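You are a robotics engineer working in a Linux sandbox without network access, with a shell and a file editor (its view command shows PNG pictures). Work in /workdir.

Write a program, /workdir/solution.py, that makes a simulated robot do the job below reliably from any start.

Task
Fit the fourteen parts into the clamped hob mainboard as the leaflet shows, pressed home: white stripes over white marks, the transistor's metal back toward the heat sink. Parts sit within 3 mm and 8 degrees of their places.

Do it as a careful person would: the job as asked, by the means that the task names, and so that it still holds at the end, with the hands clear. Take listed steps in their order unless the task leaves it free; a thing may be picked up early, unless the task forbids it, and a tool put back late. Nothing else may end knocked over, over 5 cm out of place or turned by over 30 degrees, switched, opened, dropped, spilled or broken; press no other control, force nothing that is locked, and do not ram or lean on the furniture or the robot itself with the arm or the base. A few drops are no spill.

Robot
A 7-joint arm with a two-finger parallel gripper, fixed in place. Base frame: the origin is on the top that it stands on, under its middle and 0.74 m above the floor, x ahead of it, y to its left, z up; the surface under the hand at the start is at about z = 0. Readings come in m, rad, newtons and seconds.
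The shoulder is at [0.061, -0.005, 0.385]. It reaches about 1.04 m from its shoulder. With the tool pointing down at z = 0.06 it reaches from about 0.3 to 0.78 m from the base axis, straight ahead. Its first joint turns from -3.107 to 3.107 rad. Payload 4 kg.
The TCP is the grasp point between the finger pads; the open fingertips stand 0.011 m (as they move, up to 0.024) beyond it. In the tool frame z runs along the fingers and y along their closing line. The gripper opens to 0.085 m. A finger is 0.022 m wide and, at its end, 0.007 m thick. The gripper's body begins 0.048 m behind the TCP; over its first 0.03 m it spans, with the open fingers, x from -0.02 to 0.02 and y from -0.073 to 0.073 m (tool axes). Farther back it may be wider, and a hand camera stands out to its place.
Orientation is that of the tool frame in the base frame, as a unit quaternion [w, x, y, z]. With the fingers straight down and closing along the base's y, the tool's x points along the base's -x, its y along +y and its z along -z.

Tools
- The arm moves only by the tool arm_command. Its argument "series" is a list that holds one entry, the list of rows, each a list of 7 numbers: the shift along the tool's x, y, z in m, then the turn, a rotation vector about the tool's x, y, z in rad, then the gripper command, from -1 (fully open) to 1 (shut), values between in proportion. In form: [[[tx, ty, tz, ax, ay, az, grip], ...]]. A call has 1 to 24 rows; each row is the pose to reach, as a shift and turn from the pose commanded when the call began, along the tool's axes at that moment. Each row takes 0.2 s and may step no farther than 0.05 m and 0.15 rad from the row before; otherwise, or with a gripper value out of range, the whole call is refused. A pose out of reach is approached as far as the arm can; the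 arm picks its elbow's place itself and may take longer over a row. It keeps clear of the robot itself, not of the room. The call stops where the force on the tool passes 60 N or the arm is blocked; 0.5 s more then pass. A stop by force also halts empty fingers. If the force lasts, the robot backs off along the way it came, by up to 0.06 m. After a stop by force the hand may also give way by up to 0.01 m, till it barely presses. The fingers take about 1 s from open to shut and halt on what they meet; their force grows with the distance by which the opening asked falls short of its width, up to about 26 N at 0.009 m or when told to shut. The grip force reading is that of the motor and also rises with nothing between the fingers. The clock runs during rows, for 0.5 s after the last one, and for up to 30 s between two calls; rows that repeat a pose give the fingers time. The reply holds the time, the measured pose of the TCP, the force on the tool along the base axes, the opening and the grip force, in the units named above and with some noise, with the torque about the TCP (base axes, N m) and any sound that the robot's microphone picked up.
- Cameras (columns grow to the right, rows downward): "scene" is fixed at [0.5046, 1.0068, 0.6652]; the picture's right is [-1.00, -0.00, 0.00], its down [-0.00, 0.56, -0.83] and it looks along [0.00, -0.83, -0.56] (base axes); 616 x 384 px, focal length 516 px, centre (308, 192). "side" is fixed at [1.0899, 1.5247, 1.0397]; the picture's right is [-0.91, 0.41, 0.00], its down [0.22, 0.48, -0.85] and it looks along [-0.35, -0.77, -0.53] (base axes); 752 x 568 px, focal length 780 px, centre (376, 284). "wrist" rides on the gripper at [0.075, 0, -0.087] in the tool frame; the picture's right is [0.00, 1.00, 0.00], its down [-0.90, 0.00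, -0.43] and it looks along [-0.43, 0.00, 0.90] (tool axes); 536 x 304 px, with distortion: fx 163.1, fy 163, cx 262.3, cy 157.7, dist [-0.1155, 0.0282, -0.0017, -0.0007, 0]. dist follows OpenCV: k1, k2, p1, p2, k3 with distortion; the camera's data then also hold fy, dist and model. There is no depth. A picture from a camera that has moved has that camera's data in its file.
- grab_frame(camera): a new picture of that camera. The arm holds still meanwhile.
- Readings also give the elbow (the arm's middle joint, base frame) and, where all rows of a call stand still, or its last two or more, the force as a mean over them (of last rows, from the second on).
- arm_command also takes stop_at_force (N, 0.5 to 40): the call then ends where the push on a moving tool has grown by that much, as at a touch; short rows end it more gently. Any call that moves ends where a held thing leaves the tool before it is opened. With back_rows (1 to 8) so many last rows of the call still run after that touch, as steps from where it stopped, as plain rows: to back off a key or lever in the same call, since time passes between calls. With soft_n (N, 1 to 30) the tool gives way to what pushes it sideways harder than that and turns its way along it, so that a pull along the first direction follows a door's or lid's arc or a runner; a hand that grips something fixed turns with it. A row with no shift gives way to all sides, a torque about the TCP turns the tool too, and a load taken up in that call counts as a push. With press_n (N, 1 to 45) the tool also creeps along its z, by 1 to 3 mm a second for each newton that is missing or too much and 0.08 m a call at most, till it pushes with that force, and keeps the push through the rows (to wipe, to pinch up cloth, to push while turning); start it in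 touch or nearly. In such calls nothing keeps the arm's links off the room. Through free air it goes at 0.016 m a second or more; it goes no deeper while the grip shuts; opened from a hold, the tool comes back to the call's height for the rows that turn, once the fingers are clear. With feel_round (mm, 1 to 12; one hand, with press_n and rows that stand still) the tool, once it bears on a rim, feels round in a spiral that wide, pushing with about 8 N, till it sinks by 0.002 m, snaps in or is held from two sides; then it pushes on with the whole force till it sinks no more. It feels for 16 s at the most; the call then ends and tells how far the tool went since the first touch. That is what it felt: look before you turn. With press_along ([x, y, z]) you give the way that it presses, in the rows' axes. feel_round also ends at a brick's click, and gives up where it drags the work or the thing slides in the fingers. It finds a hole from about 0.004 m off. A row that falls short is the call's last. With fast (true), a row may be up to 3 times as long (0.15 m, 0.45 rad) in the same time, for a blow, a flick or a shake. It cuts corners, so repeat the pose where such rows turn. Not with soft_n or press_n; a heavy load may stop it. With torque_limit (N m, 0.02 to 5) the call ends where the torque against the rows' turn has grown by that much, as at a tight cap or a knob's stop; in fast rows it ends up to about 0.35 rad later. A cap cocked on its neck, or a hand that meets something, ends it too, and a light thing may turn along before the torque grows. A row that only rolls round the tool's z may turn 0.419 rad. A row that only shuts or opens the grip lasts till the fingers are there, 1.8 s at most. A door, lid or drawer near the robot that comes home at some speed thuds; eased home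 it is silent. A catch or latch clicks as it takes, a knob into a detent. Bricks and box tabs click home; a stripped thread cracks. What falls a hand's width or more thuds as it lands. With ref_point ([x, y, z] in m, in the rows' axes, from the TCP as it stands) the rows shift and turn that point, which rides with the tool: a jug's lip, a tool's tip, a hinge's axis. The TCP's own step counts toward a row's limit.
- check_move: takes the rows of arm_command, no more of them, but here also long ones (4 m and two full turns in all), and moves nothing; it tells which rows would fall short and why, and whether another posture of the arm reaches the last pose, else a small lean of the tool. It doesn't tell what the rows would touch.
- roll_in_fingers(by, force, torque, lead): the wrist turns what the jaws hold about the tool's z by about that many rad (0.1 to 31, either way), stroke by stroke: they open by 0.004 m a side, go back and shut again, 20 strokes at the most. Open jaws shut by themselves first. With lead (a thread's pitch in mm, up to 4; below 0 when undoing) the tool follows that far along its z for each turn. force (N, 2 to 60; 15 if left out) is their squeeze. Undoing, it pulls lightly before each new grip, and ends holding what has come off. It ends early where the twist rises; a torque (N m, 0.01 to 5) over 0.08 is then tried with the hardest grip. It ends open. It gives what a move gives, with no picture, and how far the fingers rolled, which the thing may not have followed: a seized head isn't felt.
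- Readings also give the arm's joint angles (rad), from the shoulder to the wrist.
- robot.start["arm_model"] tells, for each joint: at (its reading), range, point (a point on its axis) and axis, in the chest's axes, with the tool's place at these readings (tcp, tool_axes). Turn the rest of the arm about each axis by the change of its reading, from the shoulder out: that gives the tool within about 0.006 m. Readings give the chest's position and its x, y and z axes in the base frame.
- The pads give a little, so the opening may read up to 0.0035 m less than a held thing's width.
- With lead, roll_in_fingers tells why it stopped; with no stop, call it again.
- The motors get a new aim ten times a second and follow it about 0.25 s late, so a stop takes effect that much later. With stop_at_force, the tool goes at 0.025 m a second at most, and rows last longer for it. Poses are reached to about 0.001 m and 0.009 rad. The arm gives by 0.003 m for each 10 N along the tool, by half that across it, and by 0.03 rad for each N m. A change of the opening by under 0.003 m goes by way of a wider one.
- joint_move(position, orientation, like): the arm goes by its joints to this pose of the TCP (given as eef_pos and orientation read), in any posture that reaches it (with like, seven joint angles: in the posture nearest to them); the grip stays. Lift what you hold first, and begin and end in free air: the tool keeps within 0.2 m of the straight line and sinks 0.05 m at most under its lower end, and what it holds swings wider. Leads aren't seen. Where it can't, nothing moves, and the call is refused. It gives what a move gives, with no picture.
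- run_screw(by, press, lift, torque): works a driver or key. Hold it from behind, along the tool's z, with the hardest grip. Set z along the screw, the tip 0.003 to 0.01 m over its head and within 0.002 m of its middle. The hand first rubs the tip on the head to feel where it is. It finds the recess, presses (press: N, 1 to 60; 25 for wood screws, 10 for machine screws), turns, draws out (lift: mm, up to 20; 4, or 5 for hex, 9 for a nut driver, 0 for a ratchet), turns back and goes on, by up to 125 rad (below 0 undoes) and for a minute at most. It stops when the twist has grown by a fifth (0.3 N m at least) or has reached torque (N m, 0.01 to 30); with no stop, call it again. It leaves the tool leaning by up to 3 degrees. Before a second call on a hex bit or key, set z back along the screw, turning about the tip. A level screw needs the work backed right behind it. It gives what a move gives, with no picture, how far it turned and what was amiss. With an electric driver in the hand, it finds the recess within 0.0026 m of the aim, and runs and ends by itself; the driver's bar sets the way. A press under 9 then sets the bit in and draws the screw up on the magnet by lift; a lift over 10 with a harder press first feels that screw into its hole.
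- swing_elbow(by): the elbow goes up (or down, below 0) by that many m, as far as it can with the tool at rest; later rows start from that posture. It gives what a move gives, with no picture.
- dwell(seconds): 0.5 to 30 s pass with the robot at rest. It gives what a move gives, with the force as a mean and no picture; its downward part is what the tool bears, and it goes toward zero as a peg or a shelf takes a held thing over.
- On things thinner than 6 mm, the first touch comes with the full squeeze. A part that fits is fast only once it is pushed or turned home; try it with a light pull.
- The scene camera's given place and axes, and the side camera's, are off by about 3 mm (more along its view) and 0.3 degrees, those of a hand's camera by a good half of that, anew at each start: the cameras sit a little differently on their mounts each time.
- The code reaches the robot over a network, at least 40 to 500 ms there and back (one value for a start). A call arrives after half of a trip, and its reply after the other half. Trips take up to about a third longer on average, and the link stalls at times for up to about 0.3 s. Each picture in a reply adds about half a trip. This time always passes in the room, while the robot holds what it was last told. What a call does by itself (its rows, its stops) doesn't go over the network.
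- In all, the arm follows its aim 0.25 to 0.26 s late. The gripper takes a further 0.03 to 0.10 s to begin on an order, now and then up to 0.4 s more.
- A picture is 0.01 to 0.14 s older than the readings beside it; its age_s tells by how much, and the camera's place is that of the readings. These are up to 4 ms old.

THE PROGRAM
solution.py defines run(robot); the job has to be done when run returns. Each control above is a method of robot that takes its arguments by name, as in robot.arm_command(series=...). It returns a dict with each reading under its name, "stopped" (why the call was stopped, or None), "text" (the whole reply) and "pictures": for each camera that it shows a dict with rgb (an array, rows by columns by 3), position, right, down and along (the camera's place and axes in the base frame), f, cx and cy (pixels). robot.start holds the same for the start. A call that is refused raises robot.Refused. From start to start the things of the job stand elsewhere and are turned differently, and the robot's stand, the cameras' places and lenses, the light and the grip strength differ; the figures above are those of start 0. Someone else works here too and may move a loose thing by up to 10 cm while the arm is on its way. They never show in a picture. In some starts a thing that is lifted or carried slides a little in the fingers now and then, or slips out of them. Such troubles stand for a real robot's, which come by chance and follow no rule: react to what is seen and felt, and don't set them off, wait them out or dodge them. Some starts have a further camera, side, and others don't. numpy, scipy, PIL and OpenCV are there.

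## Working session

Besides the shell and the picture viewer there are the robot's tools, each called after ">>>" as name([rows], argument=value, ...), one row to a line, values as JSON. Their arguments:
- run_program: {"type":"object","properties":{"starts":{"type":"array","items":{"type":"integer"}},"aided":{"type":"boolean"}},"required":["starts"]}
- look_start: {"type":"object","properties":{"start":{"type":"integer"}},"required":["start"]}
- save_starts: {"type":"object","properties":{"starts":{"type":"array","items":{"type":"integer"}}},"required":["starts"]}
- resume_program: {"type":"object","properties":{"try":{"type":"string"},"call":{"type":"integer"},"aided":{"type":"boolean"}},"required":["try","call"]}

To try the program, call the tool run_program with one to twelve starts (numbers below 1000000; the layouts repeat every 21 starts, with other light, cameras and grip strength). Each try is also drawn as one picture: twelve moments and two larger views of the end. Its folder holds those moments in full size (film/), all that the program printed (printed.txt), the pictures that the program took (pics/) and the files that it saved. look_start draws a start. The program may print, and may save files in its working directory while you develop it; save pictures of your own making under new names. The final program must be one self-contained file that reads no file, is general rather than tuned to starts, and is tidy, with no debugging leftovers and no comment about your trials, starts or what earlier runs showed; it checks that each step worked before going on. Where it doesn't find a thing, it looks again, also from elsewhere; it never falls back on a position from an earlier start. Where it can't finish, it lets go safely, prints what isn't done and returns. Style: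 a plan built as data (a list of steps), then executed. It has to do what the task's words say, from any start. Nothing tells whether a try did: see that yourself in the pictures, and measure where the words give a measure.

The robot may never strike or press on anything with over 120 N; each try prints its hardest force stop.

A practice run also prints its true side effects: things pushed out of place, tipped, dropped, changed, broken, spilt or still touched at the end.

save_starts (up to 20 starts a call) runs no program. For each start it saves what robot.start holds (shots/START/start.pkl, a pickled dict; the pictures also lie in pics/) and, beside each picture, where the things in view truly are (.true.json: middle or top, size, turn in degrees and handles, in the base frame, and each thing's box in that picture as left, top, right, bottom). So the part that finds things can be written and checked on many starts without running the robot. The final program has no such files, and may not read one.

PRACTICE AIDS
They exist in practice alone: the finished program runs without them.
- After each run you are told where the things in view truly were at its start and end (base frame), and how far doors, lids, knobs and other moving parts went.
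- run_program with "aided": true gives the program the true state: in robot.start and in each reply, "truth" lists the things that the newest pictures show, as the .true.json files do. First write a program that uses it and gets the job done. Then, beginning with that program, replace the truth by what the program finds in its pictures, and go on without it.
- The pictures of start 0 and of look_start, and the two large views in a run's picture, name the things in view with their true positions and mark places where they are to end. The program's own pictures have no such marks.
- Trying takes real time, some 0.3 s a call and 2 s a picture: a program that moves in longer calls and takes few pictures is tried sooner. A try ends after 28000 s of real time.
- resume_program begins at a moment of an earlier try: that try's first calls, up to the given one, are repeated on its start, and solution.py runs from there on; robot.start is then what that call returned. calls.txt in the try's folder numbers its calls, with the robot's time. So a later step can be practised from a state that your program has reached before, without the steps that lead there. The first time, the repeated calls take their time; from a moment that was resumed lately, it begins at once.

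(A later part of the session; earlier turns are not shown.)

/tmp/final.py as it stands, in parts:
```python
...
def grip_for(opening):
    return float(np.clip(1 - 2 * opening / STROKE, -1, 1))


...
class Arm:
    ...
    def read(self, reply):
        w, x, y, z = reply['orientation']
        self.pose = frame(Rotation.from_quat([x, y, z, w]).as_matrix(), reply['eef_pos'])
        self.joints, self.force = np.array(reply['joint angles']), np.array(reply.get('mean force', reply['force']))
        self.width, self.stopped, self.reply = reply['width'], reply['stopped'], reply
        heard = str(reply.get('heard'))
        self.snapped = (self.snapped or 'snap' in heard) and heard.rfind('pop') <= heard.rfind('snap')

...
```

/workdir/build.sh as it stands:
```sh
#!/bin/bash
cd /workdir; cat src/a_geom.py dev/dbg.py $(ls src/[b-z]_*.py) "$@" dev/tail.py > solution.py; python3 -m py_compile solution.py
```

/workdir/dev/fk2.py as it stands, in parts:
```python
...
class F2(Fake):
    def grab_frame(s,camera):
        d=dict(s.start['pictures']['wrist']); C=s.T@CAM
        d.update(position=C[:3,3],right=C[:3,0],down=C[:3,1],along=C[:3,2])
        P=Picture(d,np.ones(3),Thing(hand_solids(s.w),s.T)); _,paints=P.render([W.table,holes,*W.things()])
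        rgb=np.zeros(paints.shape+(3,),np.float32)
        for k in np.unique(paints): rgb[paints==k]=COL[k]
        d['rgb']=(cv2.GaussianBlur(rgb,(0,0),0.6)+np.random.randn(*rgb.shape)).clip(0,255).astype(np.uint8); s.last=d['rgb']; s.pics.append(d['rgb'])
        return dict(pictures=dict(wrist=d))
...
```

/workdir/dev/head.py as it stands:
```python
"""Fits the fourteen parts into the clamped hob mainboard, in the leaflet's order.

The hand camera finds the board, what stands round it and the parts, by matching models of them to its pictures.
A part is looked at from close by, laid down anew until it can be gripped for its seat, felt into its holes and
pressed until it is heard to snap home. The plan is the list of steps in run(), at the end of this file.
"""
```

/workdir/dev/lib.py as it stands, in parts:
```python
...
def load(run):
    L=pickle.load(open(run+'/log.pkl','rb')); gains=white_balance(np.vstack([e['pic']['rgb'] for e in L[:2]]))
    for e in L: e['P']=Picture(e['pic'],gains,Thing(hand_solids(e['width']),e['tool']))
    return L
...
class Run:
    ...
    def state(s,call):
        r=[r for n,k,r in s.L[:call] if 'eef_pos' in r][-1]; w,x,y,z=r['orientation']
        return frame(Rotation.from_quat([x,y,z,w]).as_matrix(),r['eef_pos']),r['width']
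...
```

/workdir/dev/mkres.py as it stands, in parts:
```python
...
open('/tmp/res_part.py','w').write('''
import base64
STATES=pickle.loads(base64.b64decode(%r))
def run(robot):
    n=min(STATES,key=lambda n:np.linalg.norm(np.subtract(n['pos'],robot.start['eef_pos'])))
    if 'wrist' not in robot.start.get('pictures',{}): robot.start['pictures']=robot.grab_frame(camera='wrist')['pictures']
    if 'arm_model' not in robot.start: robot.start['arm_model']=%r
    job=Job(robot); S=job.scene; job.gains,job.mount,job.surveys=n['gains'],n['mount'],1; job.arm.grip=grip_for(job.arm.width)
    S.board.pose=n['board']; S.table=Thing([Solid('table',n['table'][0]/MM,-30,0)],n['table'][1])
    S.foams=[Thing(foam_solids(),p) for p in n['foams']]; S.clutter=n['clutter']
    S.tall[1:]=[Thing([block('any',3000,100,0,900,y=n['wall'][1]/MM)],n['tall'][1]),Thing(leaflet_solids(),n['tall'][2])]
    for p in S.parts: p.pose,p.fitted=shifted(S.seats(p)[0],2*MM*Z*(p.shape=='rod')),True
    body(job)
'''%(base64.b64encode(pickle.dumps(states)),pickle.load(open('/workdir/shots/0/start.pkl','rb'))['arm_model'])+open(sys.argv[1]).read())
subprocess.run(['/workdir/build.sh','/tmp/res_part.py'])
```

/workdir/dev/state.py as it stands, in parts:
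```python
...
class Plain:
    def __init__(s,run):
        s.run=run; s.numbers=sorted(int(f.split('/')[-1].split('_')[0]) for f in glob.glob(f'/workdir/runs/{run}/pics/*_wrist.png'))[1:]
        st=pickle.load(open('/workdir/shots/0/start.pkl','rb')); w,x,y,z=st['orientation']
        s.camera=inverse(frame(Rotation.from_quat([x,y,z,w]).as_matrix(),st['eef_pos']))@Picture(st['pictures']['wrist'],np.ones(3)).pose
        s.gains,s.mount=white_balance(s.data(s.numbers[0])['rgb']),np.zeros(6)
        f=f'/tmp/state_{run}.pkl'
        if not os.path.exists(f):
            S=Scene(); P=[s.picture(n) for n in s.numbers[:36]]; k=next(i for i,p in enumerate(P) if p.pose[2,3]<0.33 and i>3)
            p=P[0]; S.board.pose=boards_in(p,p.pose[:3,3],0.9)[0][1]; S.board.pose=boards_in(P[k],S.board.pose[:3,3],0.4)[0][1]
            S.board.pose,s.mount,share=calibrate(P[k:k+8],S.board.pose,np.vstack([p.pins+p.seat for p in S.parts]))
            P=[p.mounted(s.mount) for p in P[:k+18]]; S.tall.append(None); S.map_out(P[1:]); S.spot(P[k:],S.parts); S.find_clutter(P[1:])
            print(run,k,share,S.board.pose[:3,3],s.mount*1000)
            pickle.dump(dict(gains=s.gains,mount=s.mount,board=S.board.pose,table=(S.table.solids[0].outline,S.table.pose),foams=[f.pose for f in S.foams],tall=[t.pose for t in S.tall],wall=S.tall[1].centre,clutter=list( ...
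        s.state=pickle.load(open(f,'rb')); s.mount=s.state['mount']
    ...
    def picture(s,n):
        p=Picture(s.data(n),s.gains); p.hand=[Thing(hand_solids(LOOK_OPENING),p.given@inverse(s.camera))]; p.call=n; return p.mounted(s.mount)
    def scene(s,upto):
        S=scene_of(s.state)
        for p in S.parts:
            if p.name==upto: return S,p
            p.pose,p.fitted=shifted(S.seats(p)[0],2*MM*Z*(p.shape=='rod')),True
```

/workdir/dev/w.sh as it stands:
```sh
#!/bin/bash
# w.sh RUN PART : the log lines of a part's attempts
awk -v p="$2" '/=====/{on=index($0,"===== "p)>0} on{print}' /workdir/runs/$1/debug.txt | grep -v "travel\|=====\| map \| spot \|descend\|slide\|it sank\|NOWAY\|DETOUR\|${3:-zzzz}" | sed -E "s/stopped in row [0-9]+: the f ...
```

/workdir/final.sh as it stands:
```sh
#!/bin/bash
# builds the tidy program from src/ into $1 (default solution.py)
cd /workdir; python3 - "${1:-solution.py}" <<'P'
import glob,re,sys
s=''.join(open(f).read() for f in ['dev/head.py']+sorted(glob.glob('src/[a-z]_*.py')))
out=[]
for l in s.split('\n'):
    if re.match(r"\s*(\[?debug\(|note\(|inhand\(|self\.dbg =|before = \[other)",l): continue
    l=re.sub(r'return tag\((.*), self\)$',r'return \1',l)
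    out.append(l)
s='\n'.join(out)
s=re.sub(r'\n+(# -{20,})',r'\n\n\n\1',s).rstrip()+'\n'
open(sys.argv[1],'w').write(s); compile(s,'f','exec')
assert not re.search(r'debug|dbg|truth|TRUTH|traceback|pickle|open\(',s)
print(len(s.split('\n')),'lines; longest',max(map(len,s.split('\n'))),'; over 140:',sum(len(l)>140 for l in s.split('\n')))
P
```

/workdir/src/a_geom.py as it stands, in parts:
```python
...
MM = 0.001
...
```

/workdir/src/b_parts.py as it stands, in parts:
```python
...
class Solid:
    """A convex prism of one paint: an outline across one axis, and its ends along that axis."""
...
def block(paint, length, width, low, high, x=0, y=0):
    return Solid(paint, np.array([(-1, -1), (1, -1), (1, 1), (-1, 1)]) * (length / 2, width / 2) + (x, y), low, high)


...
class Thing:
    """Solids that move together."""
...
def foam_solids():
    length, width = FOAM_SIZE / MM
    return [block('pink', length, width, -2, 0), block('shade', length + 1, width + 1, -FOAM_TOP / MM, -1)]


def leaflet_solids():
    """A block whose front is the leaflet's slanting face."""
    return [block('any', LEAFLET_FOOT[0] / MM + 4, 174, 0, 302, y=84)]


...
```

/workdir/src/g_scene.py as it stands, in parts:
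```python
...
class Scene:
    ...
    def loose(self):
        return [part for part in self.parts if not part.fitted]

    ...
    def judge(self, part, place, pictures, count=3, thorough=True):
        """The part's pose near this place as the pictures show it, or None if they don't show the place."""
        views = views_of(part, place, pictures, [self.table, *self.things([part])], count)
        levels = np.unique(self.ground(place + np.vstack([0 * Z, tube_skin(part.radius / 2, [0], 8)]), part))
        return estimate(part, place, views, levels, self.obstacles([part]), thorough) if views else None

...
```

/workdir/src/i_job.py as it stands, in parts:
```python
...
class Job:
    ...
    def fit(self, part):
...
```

View /workdir/v/b.png

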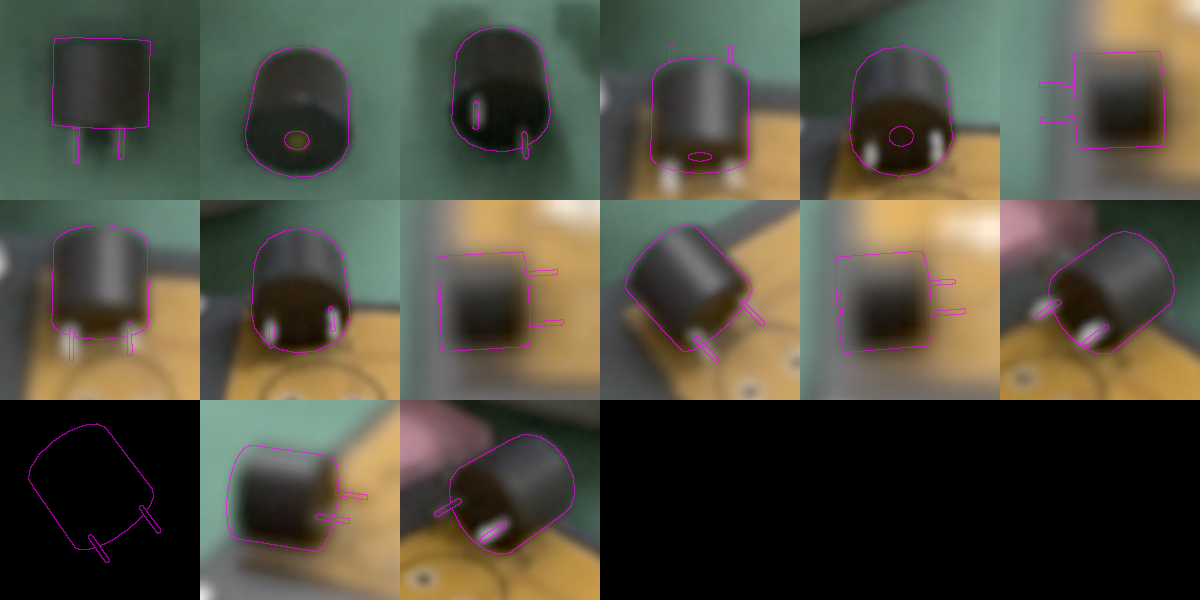

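View /workdir/v/a.png

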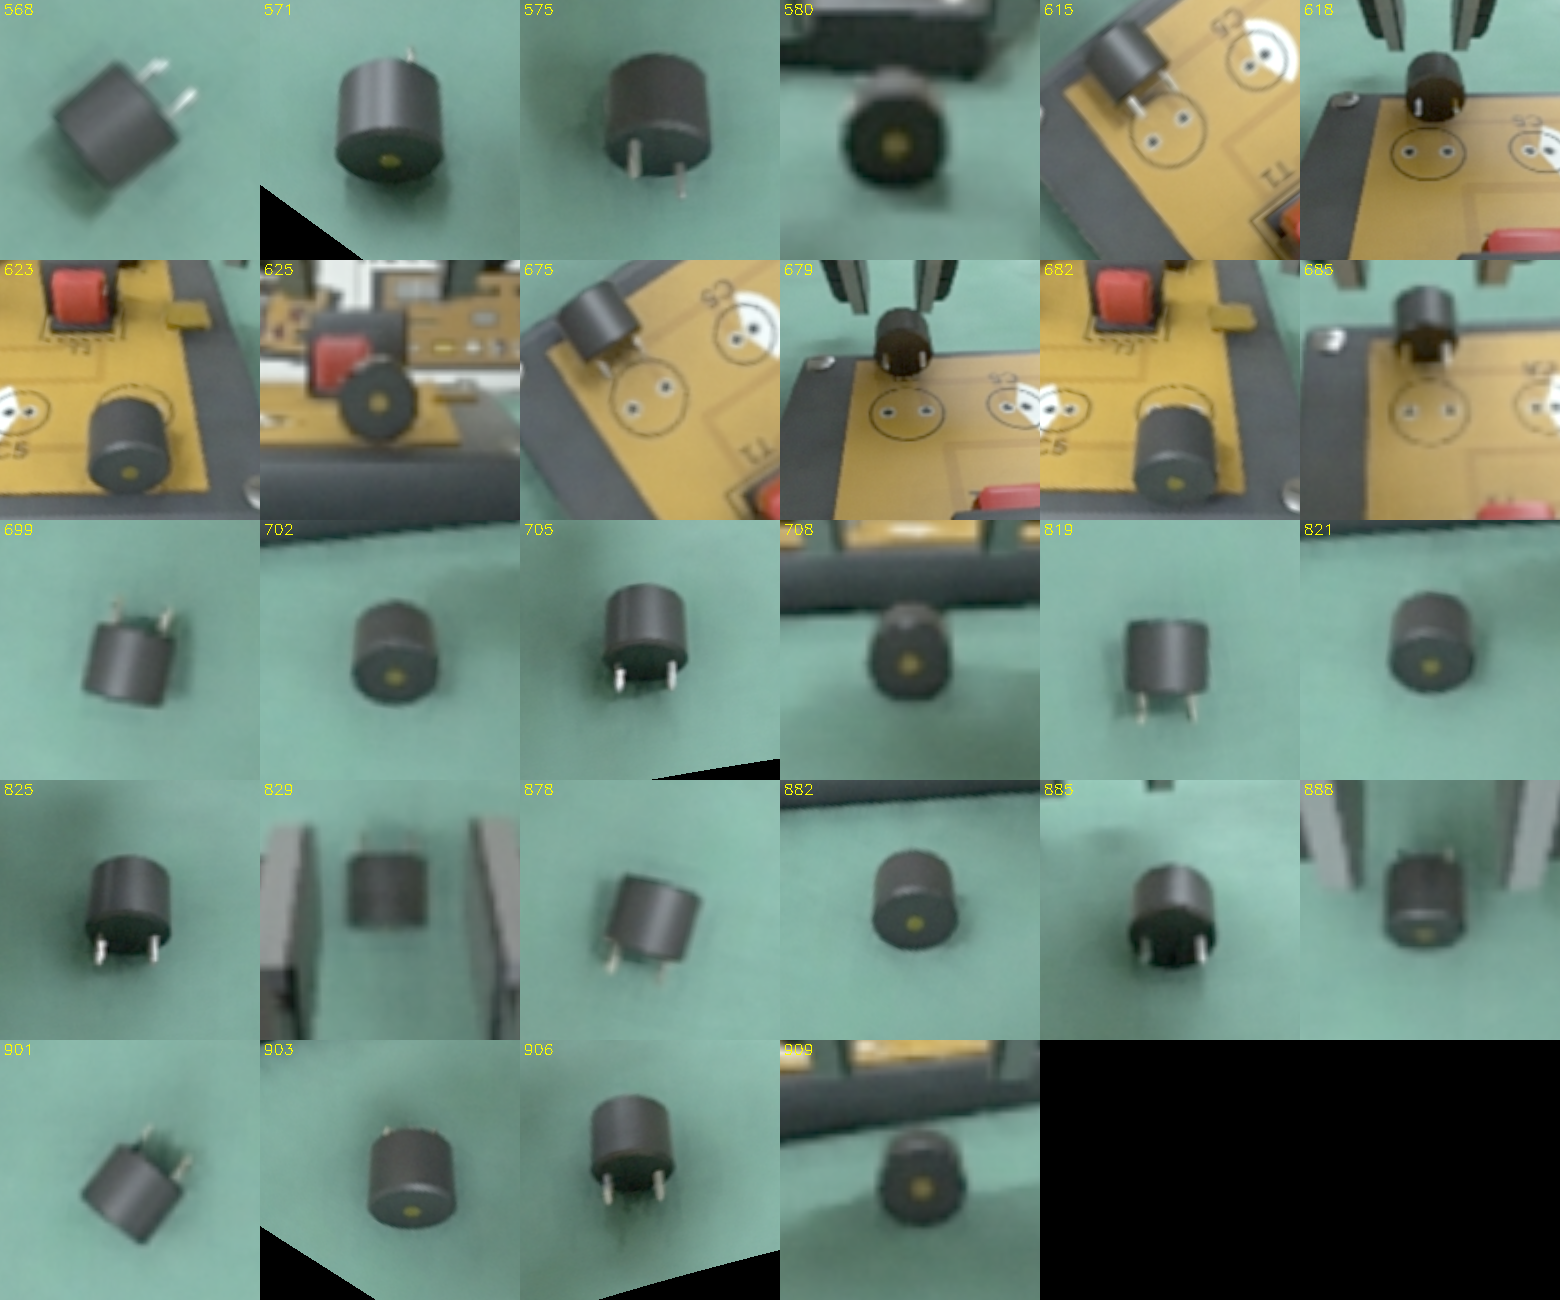

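```bash
cd /workdir && cat > dev/mkres2.py <<'E'
# dev build that restores rebuilt states (ITEMS) and runs body(job)
exec(open('/workdir/dev/state.py').read())
import base64,subprocess
ITEMS=[('029_start126','buzzer',(568,571,575),(455,-122,8)),('029_start133','buzzer',(588,592,596),(-135,-396,8))]
states=[]
for run,name,ns,place in ITEMS:
    R=Plain(run); S,part=R.scene(name); part.pose=S.judge(part,np.array(place)*MM,[R.picture(n) for n in ns],5).pose
    n=dict(R.state); n['poses']={p.name:(p.pose,p.fitted) for p in S.parts}; n['pos']=np.array(place)*MM; states.append(n)
open('/tmp/res_head.py','w').write('''
import base64
STATES=pickle.loads(base64.b64decode(%r))
def run(robot):
    n=min(STATES,key=lambda n:np.linalg.norm(np.subtract(n['pos'],robot.start['eef_pos'])))
    robot.start['pictures']=robot.grab_frame(camera='wrist')['pictures']
    if 'arm_model' not in robot.start: robot.start['arm_model']=%r
    job=Job(robot); S=job.scene; job.gains,job.mount,job.surveys=n['gains'],n['mount'],1; job.arm.grip=grip_for(job.arm.width)
    S.board.pose=n['board']; S.table=Thing([Solid('table',n['table'][0]/MM,-30,0)],n['table'][1])
    S.foams=[Thing(foam_solids(),p) for p in n['foams']]; S.clutter=n['clutter']
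    S.tall[1:]=[Thing([block('any',3000,100,0,900,y=n['wall'][1]/MM)],n['tall'][1]),Thing(leaflet_solids(),n['tall'][2])]
    for p in S.parts: p.pose,p.fitted=n['poses'][p.name]
    S.loose()[0].handled=True
    body(job)
'''%(base64.b64encode(pickle.dumps(states)),pickle.load(open('/workdir/shots/0/start.pkl','rb'))['arm_model']))
E
python3 dev/mkres2.py; cat > /tmp/body3.py <<'E'
ATTEMPTS=3
def body(job):
    job.fit(job.scene.loose()[0])
E
./build.sh /tmp/res_head.py /tmp/body3.py; sed -n '563,569p' runs/029_start126/calls.txt; for r in runs/02[2-5]*; do echo "$(basename $r): $(dev/w.sh $(basename $r) buzzer | grep -E 'plug_in|inhand|!!|pressed|top touch' | sed -E 's/#[0-9]+ //; s/ at .*//; s/ match.*//; s/move plug_in [0-9.]+/PLUG/; s/0.016 0.004//; s/pressed (\[[^]]*\]).*/P\1/; s/top touch.*/TOP/; s/toolz.*//' | tr '\n' ' ' | cut -c1-260)"; done
```

```text
563 1261.2 s arm_command
564 1261.2 s grab_frame
565 1265.3 s arm_command
566 1266.1 s arm_command
567 1266.1 s grab_frame
568 1271.5 s arm_command
569 1275.7 s arm_command
022_start43: PLUG 1.2  [[-0.7,0.7,0],[-0.4,-0.5,-0.8]] inhand [-0.2 -0.4 1.1] dyaw 1 tilt 1  P[ 0.5 -0.2 4.3] TOP 
022_start44: PLUG 1.2  [[0.7,-0.7,0],[0.5,0.5,-0.8]] inhand [ 0.2 0.6 -0.3] dyaw 1 tilt 3  
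022_start45: PLUG 1.2  [[1,0,0],[0,0.6,-0.8]] inhand [-0.3 0.2 -0.9] dyaw 1 tilt 2  P[0.6 0. 5.5] TOP 
022_start47: !! it slipped out of the fingers !! the fingers met something PLUG 1.2  [[-1,0,0],[0,-0.6,-0.8]] !! it slipped out of the fingers !! the fingers met something !! it is not where it seemed to be !! the arm finds no way there !! the arm finds no way there !! the
022_start48: PLUG 1.1  [[0,-1,0],[-0.7,0,-0.7]] inhand [-0.8 -0.4 0.3] dyaw -1 tilt 2  P[-1.1 -0.5 5.3] TOP 
022_start50: PLUG 1.2  [[0,-1,0],[0.6,0,-0.8]] inhand [0.7 0.2 0.5] dyaw -2 tilt 3  P[-0.6 1.3 4.5] TOP 
022_start53: PLUG 1.2  [[0,1,0],[-0.6,0,-0.8]] inhand [-0.1 0.5 -0.6] dyaw 1 tilt 3  P[-0.5 -0.6 5.4] TOP 
022_start54: PLUG 1.2  [[-0.7,-0.7,0],[0.4,-0.5,-0.8]] inhand [0.3 0.3 0.1] dyaw -1 tilt 0  P[-0.3 0.7 3. ] TOP 
022_start55: PLUG 1.2  [[0.7,-0.7,0],[0.4,0.5,-0.8]] inhand [-0.1 -0.2 -0.5] dyaw 4 tilt 3  P[ 0.2 -0.2 6.5] TOP 
022_start56: PLUG 1.2  [[-0.7,0.7,0],[-0.4,-0.5,-0.8]] inhand [-0.1 -0.4 0.8] dyaw 1 tilt 2  P[-0.3 0.2 1.2] TOP 
022_start60: PLUG 1.2  [[0,1,0],[-0.6,0,-0.8]] inhand [ 0.3 0.9 -2.7] dyaw 0 tilt 0  
022_start61: PLUG 1.1  [[0.7,-0.7,0],[-0.5,-0.5,-0.7]] inhand [-0.6 -0. 0.5] dyaw 0 tilt 1  P[0.3 0. 4.8] TOP 
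023_start63: PLUG 1.2  [[-0.7,0.7,0],[-0.5,-0.5,-0.8]] inhand [-0.3 -0.1 -1.4] dyaw -1 tilt 1  P[ 0.4 -1.7 4.2] TOP 
023_start66: PLUG 1.2  [[-1,0.1,0],[0,-0.6,-0.8]] inhand [ 0.1 -0.2 -1.7] dyaw -5 tilt 0  P[0. 0.2 7.7] TOP 
023_start67: PLUG 1.2  [[-0.7,-0.7,0],[0.4,-0.5,-0.8]] inhand [-0.3 0.4 -0.7] dyaw 1 tilt 2  P[-0.5 -0.6 6.3] 
023_start68: !! the arm finds no way there  PLUG 1.2  [[0.7,-0.7,0],[0.4,0.5,-0.8]] inhand [-0.7 -0.6 -0.7] dyaw 2 tilt 2  P[0.3 0.4 2.8] TOP 
023_start72: PLUG 1.2  [[-0.7,0.7,0],[-0.4,-0.5,-0.8]] inhand [ 0.9 0. -0.6] dyaw 1 tilt 4  P[1. 0.1 5.6] P[0. 0.6 1.3] 
023_start73: PLUG 1.1  [[0.7,0.7,0],[0.5,-0.5,-0.7]] inhand [ 0.1 -0.6 -1.4] dyaw 0 tilt 1  
023_start74: PLUG 1.2  [[0,-1,0],[0.6,0,-0.8]] inhand [-0. 0. -0.6] dyaw 0 tilt 4  
023_start78: PLUG 1.2  [[-0.7,0.7,0],[-0.4,-0.5,-0.8]] inhand [0.4 0.1 0.2] dyaw 2 tilt 1  P[-0.3 -0.8 5.3] TOP 
023_start79: PLUG 1.2  [[0.7,-0.7,0],[0.5,0.5,-0.8]] inhand [ 0.2 -0.3 0.2] dyaw -2 tilt 3  P[-0.4 -0.1 5.3] TOP 
023_start80: PLUG 1.2  [[-0.7,-0.7,0],[0.5,-0.5,-0.8]] !! the arm finds no way there  PLUG 1.1  [[0.7,0.7,0],[0.5,-0.5,-0.7]] inhand [-0.2 -0.1 -0.5] dyaw -4 tilt 1  P[0.6 0.6 5.6] TOP 
023_start83: PLUG 1.2  [[0.8,0.6,0],[-0.4,0.5,-0.8]] inhand [ 0.4 -0. 0.8] dyaw -7 tilt 4  P[ 0.4 -1.1 4.8] P[0.3 1.8 4.2] TOP 
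024_start100: !! the fingers met something  PLUG 1.2  [[0.7,-0.7,0],[0.5,0.5,-0.8]] inhand [0.7 0.3 0.2] dyaw -1 tilt 3  P[ 0. -0.6 3.8] TOP 
024_start102: PLUG 1.2  [[-0.7,-0.7,0],[0.4,-0.5,-0.8]] inhand [-0.3 -0.1 -1.6] dyaw -2 tilt 1  P[ 0.1 -0.1 6.6] TOP 
024_start103: PLUG 1.2  [[-0.6,-0.8,0],[0.5,-0.4,-0.8]] inhand [-0. -0.5 -0.9] dyaw 54 tilt 1  P[ 0.6 -0.5 5.6] P[ 0.6 -0.4 5.5] inhand [-0.2 -0.2 -0.3] dyaw 54 tilt 1  !! the pins do not find their holes  PLUG 1.2  [[1,-0.2,0],[0.1,0.6,-0.8]] inhand [ 0.1 -0.7 -0.5] dyaw -
024_start85: PLUG 1.2  [[0.9,-0.4,0],[0.2,0.6,-0.8]] inhand [-0.2 -0.2 0.3] dyaw -21 tilt 1  P[-0.1 -0.6 5.4] P[ 0.5 -0.6 5.5] inhand [ 0.4 -0.7 -0.7] dyaw -21 tilt 4  !! the pins do not find their holes  PLUG 1.2  [[-0.8,-0.7,0],[0.4,-0.5,-0.8]] inhand [-0.5 0.1 -0. ] dya
024_start86: !! it is not to be seen  !! it is not to be seen  !! it is not to be seen  !! it is not to be seen  !! it is not to be seen  !! it is not to be seen  !! it is not to be seen  !! it is not to be seen  !! it is not to be seen  !! it is not to be seen  !! it is n
024_start90: PLUG 1.1  [[0.1,-1,0],[-0.7,0,-0.7]] inhand [0.5 0.3 0.3] dyaw 3 tilt 0  P[ 0.4 -0.8 4.9] TOP 
024_start91: PLUG 1.1  [[1,0.1,0],[0.1,-0.7,-0.7]] inhand [-0.9 -0.5 1.2] dyaw 6 tilt 5  P[0.5 0.6 4.5] TOP 
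024_start92: PLUG 1.2  [[0,-1,0],[0.6,0,-0.8]] inhand [ 0.7 -0. 0.2] dyaw 1 tilt 5  P[-1.4 0.1 4.2] TOP 
024_start94: PLUG 1.1  [[0.7,0.7,0],[0.5,-0.5,-0.7]] inhand [-1.1 -0.2 -0.3] dyaw -5 tilt 3  P[ 0.1 -0.6 5.7] TOP 
024_start96: PLUG 1.2  [[0,-1,0],[0.6,0,-0.8]] inhand [0.2 0.6 0.1] dyaw -2 tilt 2  P[1.3 0.3 5. ] P[-1. 0.6 4.5] TOP 
024_start97: PLUG 1.2  [[0.8,-0.7,0],[0.4,0.5,-0.8]] inhand [-0.3 -0.4 -0.1] dyaw 6 tilt 3  P[-0.5 -0.6 6.1] TOP 
024_start98: PLUG 1.2  [[0,1,0],[-0.6,0,-0.8]] inhand [ 0.3 -0.3 1.4] dyaw -1 tilt 2  P[-0.7 0.2 0.8] TOP 
025_start103: PLUG 1.2  [[0.7,-0.7,0],[0.4,0.5,-0.8]] inhand [ 0.6 -0. 0.3] dyaw 2 tilt 1  P[ 0.4 -0.3 4.6] TOP 
025_start105: PLUG 1.2  [[-1,0.2,0],[-0.1,-0.6,-0.8]] inhand [ 0.1 -0.6 -0.5] dyaw -9 tilt 0  P[-0.7 -1.5 4.9] TOP 
025_start108: PLUG 1.2  [[-1,-0.2,0],[0.1,-0.6,-0.8]] inhand [ 0.4 -0.3 0.2] dyaw 10 tilt 2  P[0.2 0.2 4.6] P[0.8 0.3 4.6] P[-1.4 -0.1 4.5] TOP 
025_start109: PLUG 1.2  [[-0.8,-0.7,0],[0.4,-0.5,-0.8]] inhand [-0.4 -0.4 -1.2] dyaw -6 tilt 2  P[1.8 0.3 6.1] P[-0.1 0.4 6.4] TOP 
025_start114: !! it slipped out of the fingers  !! the fingers met something  !! it slipped out of the fingers  PLUG 1.2  [[-1,-0.3,0],[0.2,-0.6,-0.8]] inhand [-0.2 -0.6 0.9] dyaw 16 tilt 0  P[ 0.1 -1. 4.8] P[-0.8 0.2 4.8] inhand [ 0.2 -0.1 -0.2] dyaw 16 tilt 3  !! the pins
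025_start116: PLUG 1.2  [[0,-1,0],[0.6,0,-0.8]] inhand [ 0.2 -0.6 -0.1] dyaw 3 tilt 1  P[ 0. -0.6 5.9] TOP 
025_start120: PLUG 1.2  [[-0.7,0.7,0],[-0.4,-0.5,-0.8]] inhand [ 0.1 0.6 -1.1] dyaw 3 tilt 0  P[ 0. -0.3 6.1] TOP 
025_start122: PLUG 1.2  [[-0.7,-0.7,0],[0.4,-0.5,-0.8]] inhand [-0.4 -0.4 -0.1] dyaw -1 tilt 1  P[0.3 0.8 3.4] TOP 
025_start85: PLUG 1.2  [[0.7,-0.7,0],[0.4,0.5,-0.8]] inhand [ 0.4 0.1 -0.8] dyaw 1 tilt 3  P[0.2 0.2 5.2] TOP 
025_start86: PLUG 1.2  [[-1,-0.1,0],[0.1,-0.6,-0.8]] inhand [ 0.5 0.2 -0.3] dyaw 6 tilt 2  P[-2. -0.9 6.1] TOP 
```

>>> resume_program(try="029_start126", call=565, aided=true)

```text
start 126: the program ran to its end; ended at 1393 s after 64 calls; force stops 0; side effects: none; picture: runs/030_start126/film.png
truly, at the start (base frame, m): heat sink middle [0.75, 0.443, 0.019], turned -2.0 degrees; power transistor middle [0.759, 0.297, 0.022], turned -135.0 degrees; rectifier module middle [0.315, -0.071, 0.021], turned -117.0 degrees; ring choke middle [0.38, 0.096, 0.008], turned 129.0 degrees; black film capacitor middle [0.691, 0.064, 0.009], turned -149.0 degrees; control card middle [0.35, -0.112, 0.025], turned -117.0 degrees; grey film capacitor middle [0.552, 0.288, 0.01], turned 153.0 degrees; small transformer middle [0.611, -0.029, 0.014], turned -173.0 degrees; ceramic fuse middle [0.352, -0.276, 0.003], turned 44.0 degrees; yellow film capacitor middle [0.75, 0.113, 0.007], turned 43.0 degrees; white relay middle [0.461, -0.117, 0.008], turned -28.0 degrees; blue can capacitor middle [0.654, -0.007, 0.007], turned 160.0 degrees; purple can capacitor middle [0.642, 0.364, 0.006], turned 105.0 degrees; buzzer middle [0.525, -0.108, 0.01], turned 159.0 degrees; pink parts block middle [0.313, -0.076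, 0.012], turned -117.0 degrees; leaflet middle [0.728, -0.115, 0.133], turned -134.0 degrees
truly, at the end (base frame, m): heat sink middle [0.608, 0.079, 0.033], turned 45.0 degrees; power transistor middle [0.613, 0.111, 0.028], turned -135.0 degrees; rectifier module middle [0.58, 0.078, 0.027], turned -135.0 degrees; ring choke middle [0.551, 0.023, 0.035], turned 45.0 degrees; black film capacitor middle [0.512, -0.017, 0.031], turned -135.0 degrees; control card middle [0.576, 0.115, 0.031], turned -135.0 degrees; grey film capacitor middle [0.525, 0.055, 0.032], turned 45.0 degrees; small transformer middle [0.484, 0.014, 0.028], turned 45.0 degrees; ceramic fuse middle [0.568, 0.158, 0.027], turned 45.0 degrees; yellow film capacitor middle [0.533, 0.123, 0.028], turned 45.0 degrees; white relay middle [0.506, 0.096, 0.026], turned 45.0 degrees; blue can capacitor middle [0.654, -0.007, 0.007], turned 160.0 degrees; purple can capacitor middle [0.642, 0.364, 0.006], turned 105.0 degrees; buzzer middle [0.443, 0.033, 0.024], turned -135.0 degrees; pink parts block middle [0.312, -0.077, 0.012], turned -117.0 degrees; leaflet middle [0.728, -0.115, 0.133], turned -134.0 degrees
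buzzer: it is not where it seemed to be; trying again
cpu 12 wall 46 calls 64
```

```bash
cd /workdir && ./final.sh && md5sum solution.py old/final_029.py && wc -l solution.py src/*.py && ls && ls -d */030* 2>/dev/null
```

```text
2269 lines; longest 139 ; over 140: 0
1d7147b2bf2885f9d6d51a75e4f4321e  solution.py
1d7147b2bf2885f9d6d51a75e4f4321e  old/final_029.py
  2268 solution.py
    93 src/a_geom.py
   216 src/b_parts.py
   198 src/c_arm.py
   137 src/d_world.py
   217 src/e_board.py
   239 src/f_sight.py
   231 src/g_scene.py
   145 src/g_travel.py
   250 src/h_plan.py
   580 src/i_job.py
  4574 total
__pycache__
build.sh
debug.txt
dev
final.sh
old
pics
runs
shots
solution.py
src
start0
tab.py
up.py
v
runs/030_start126
```

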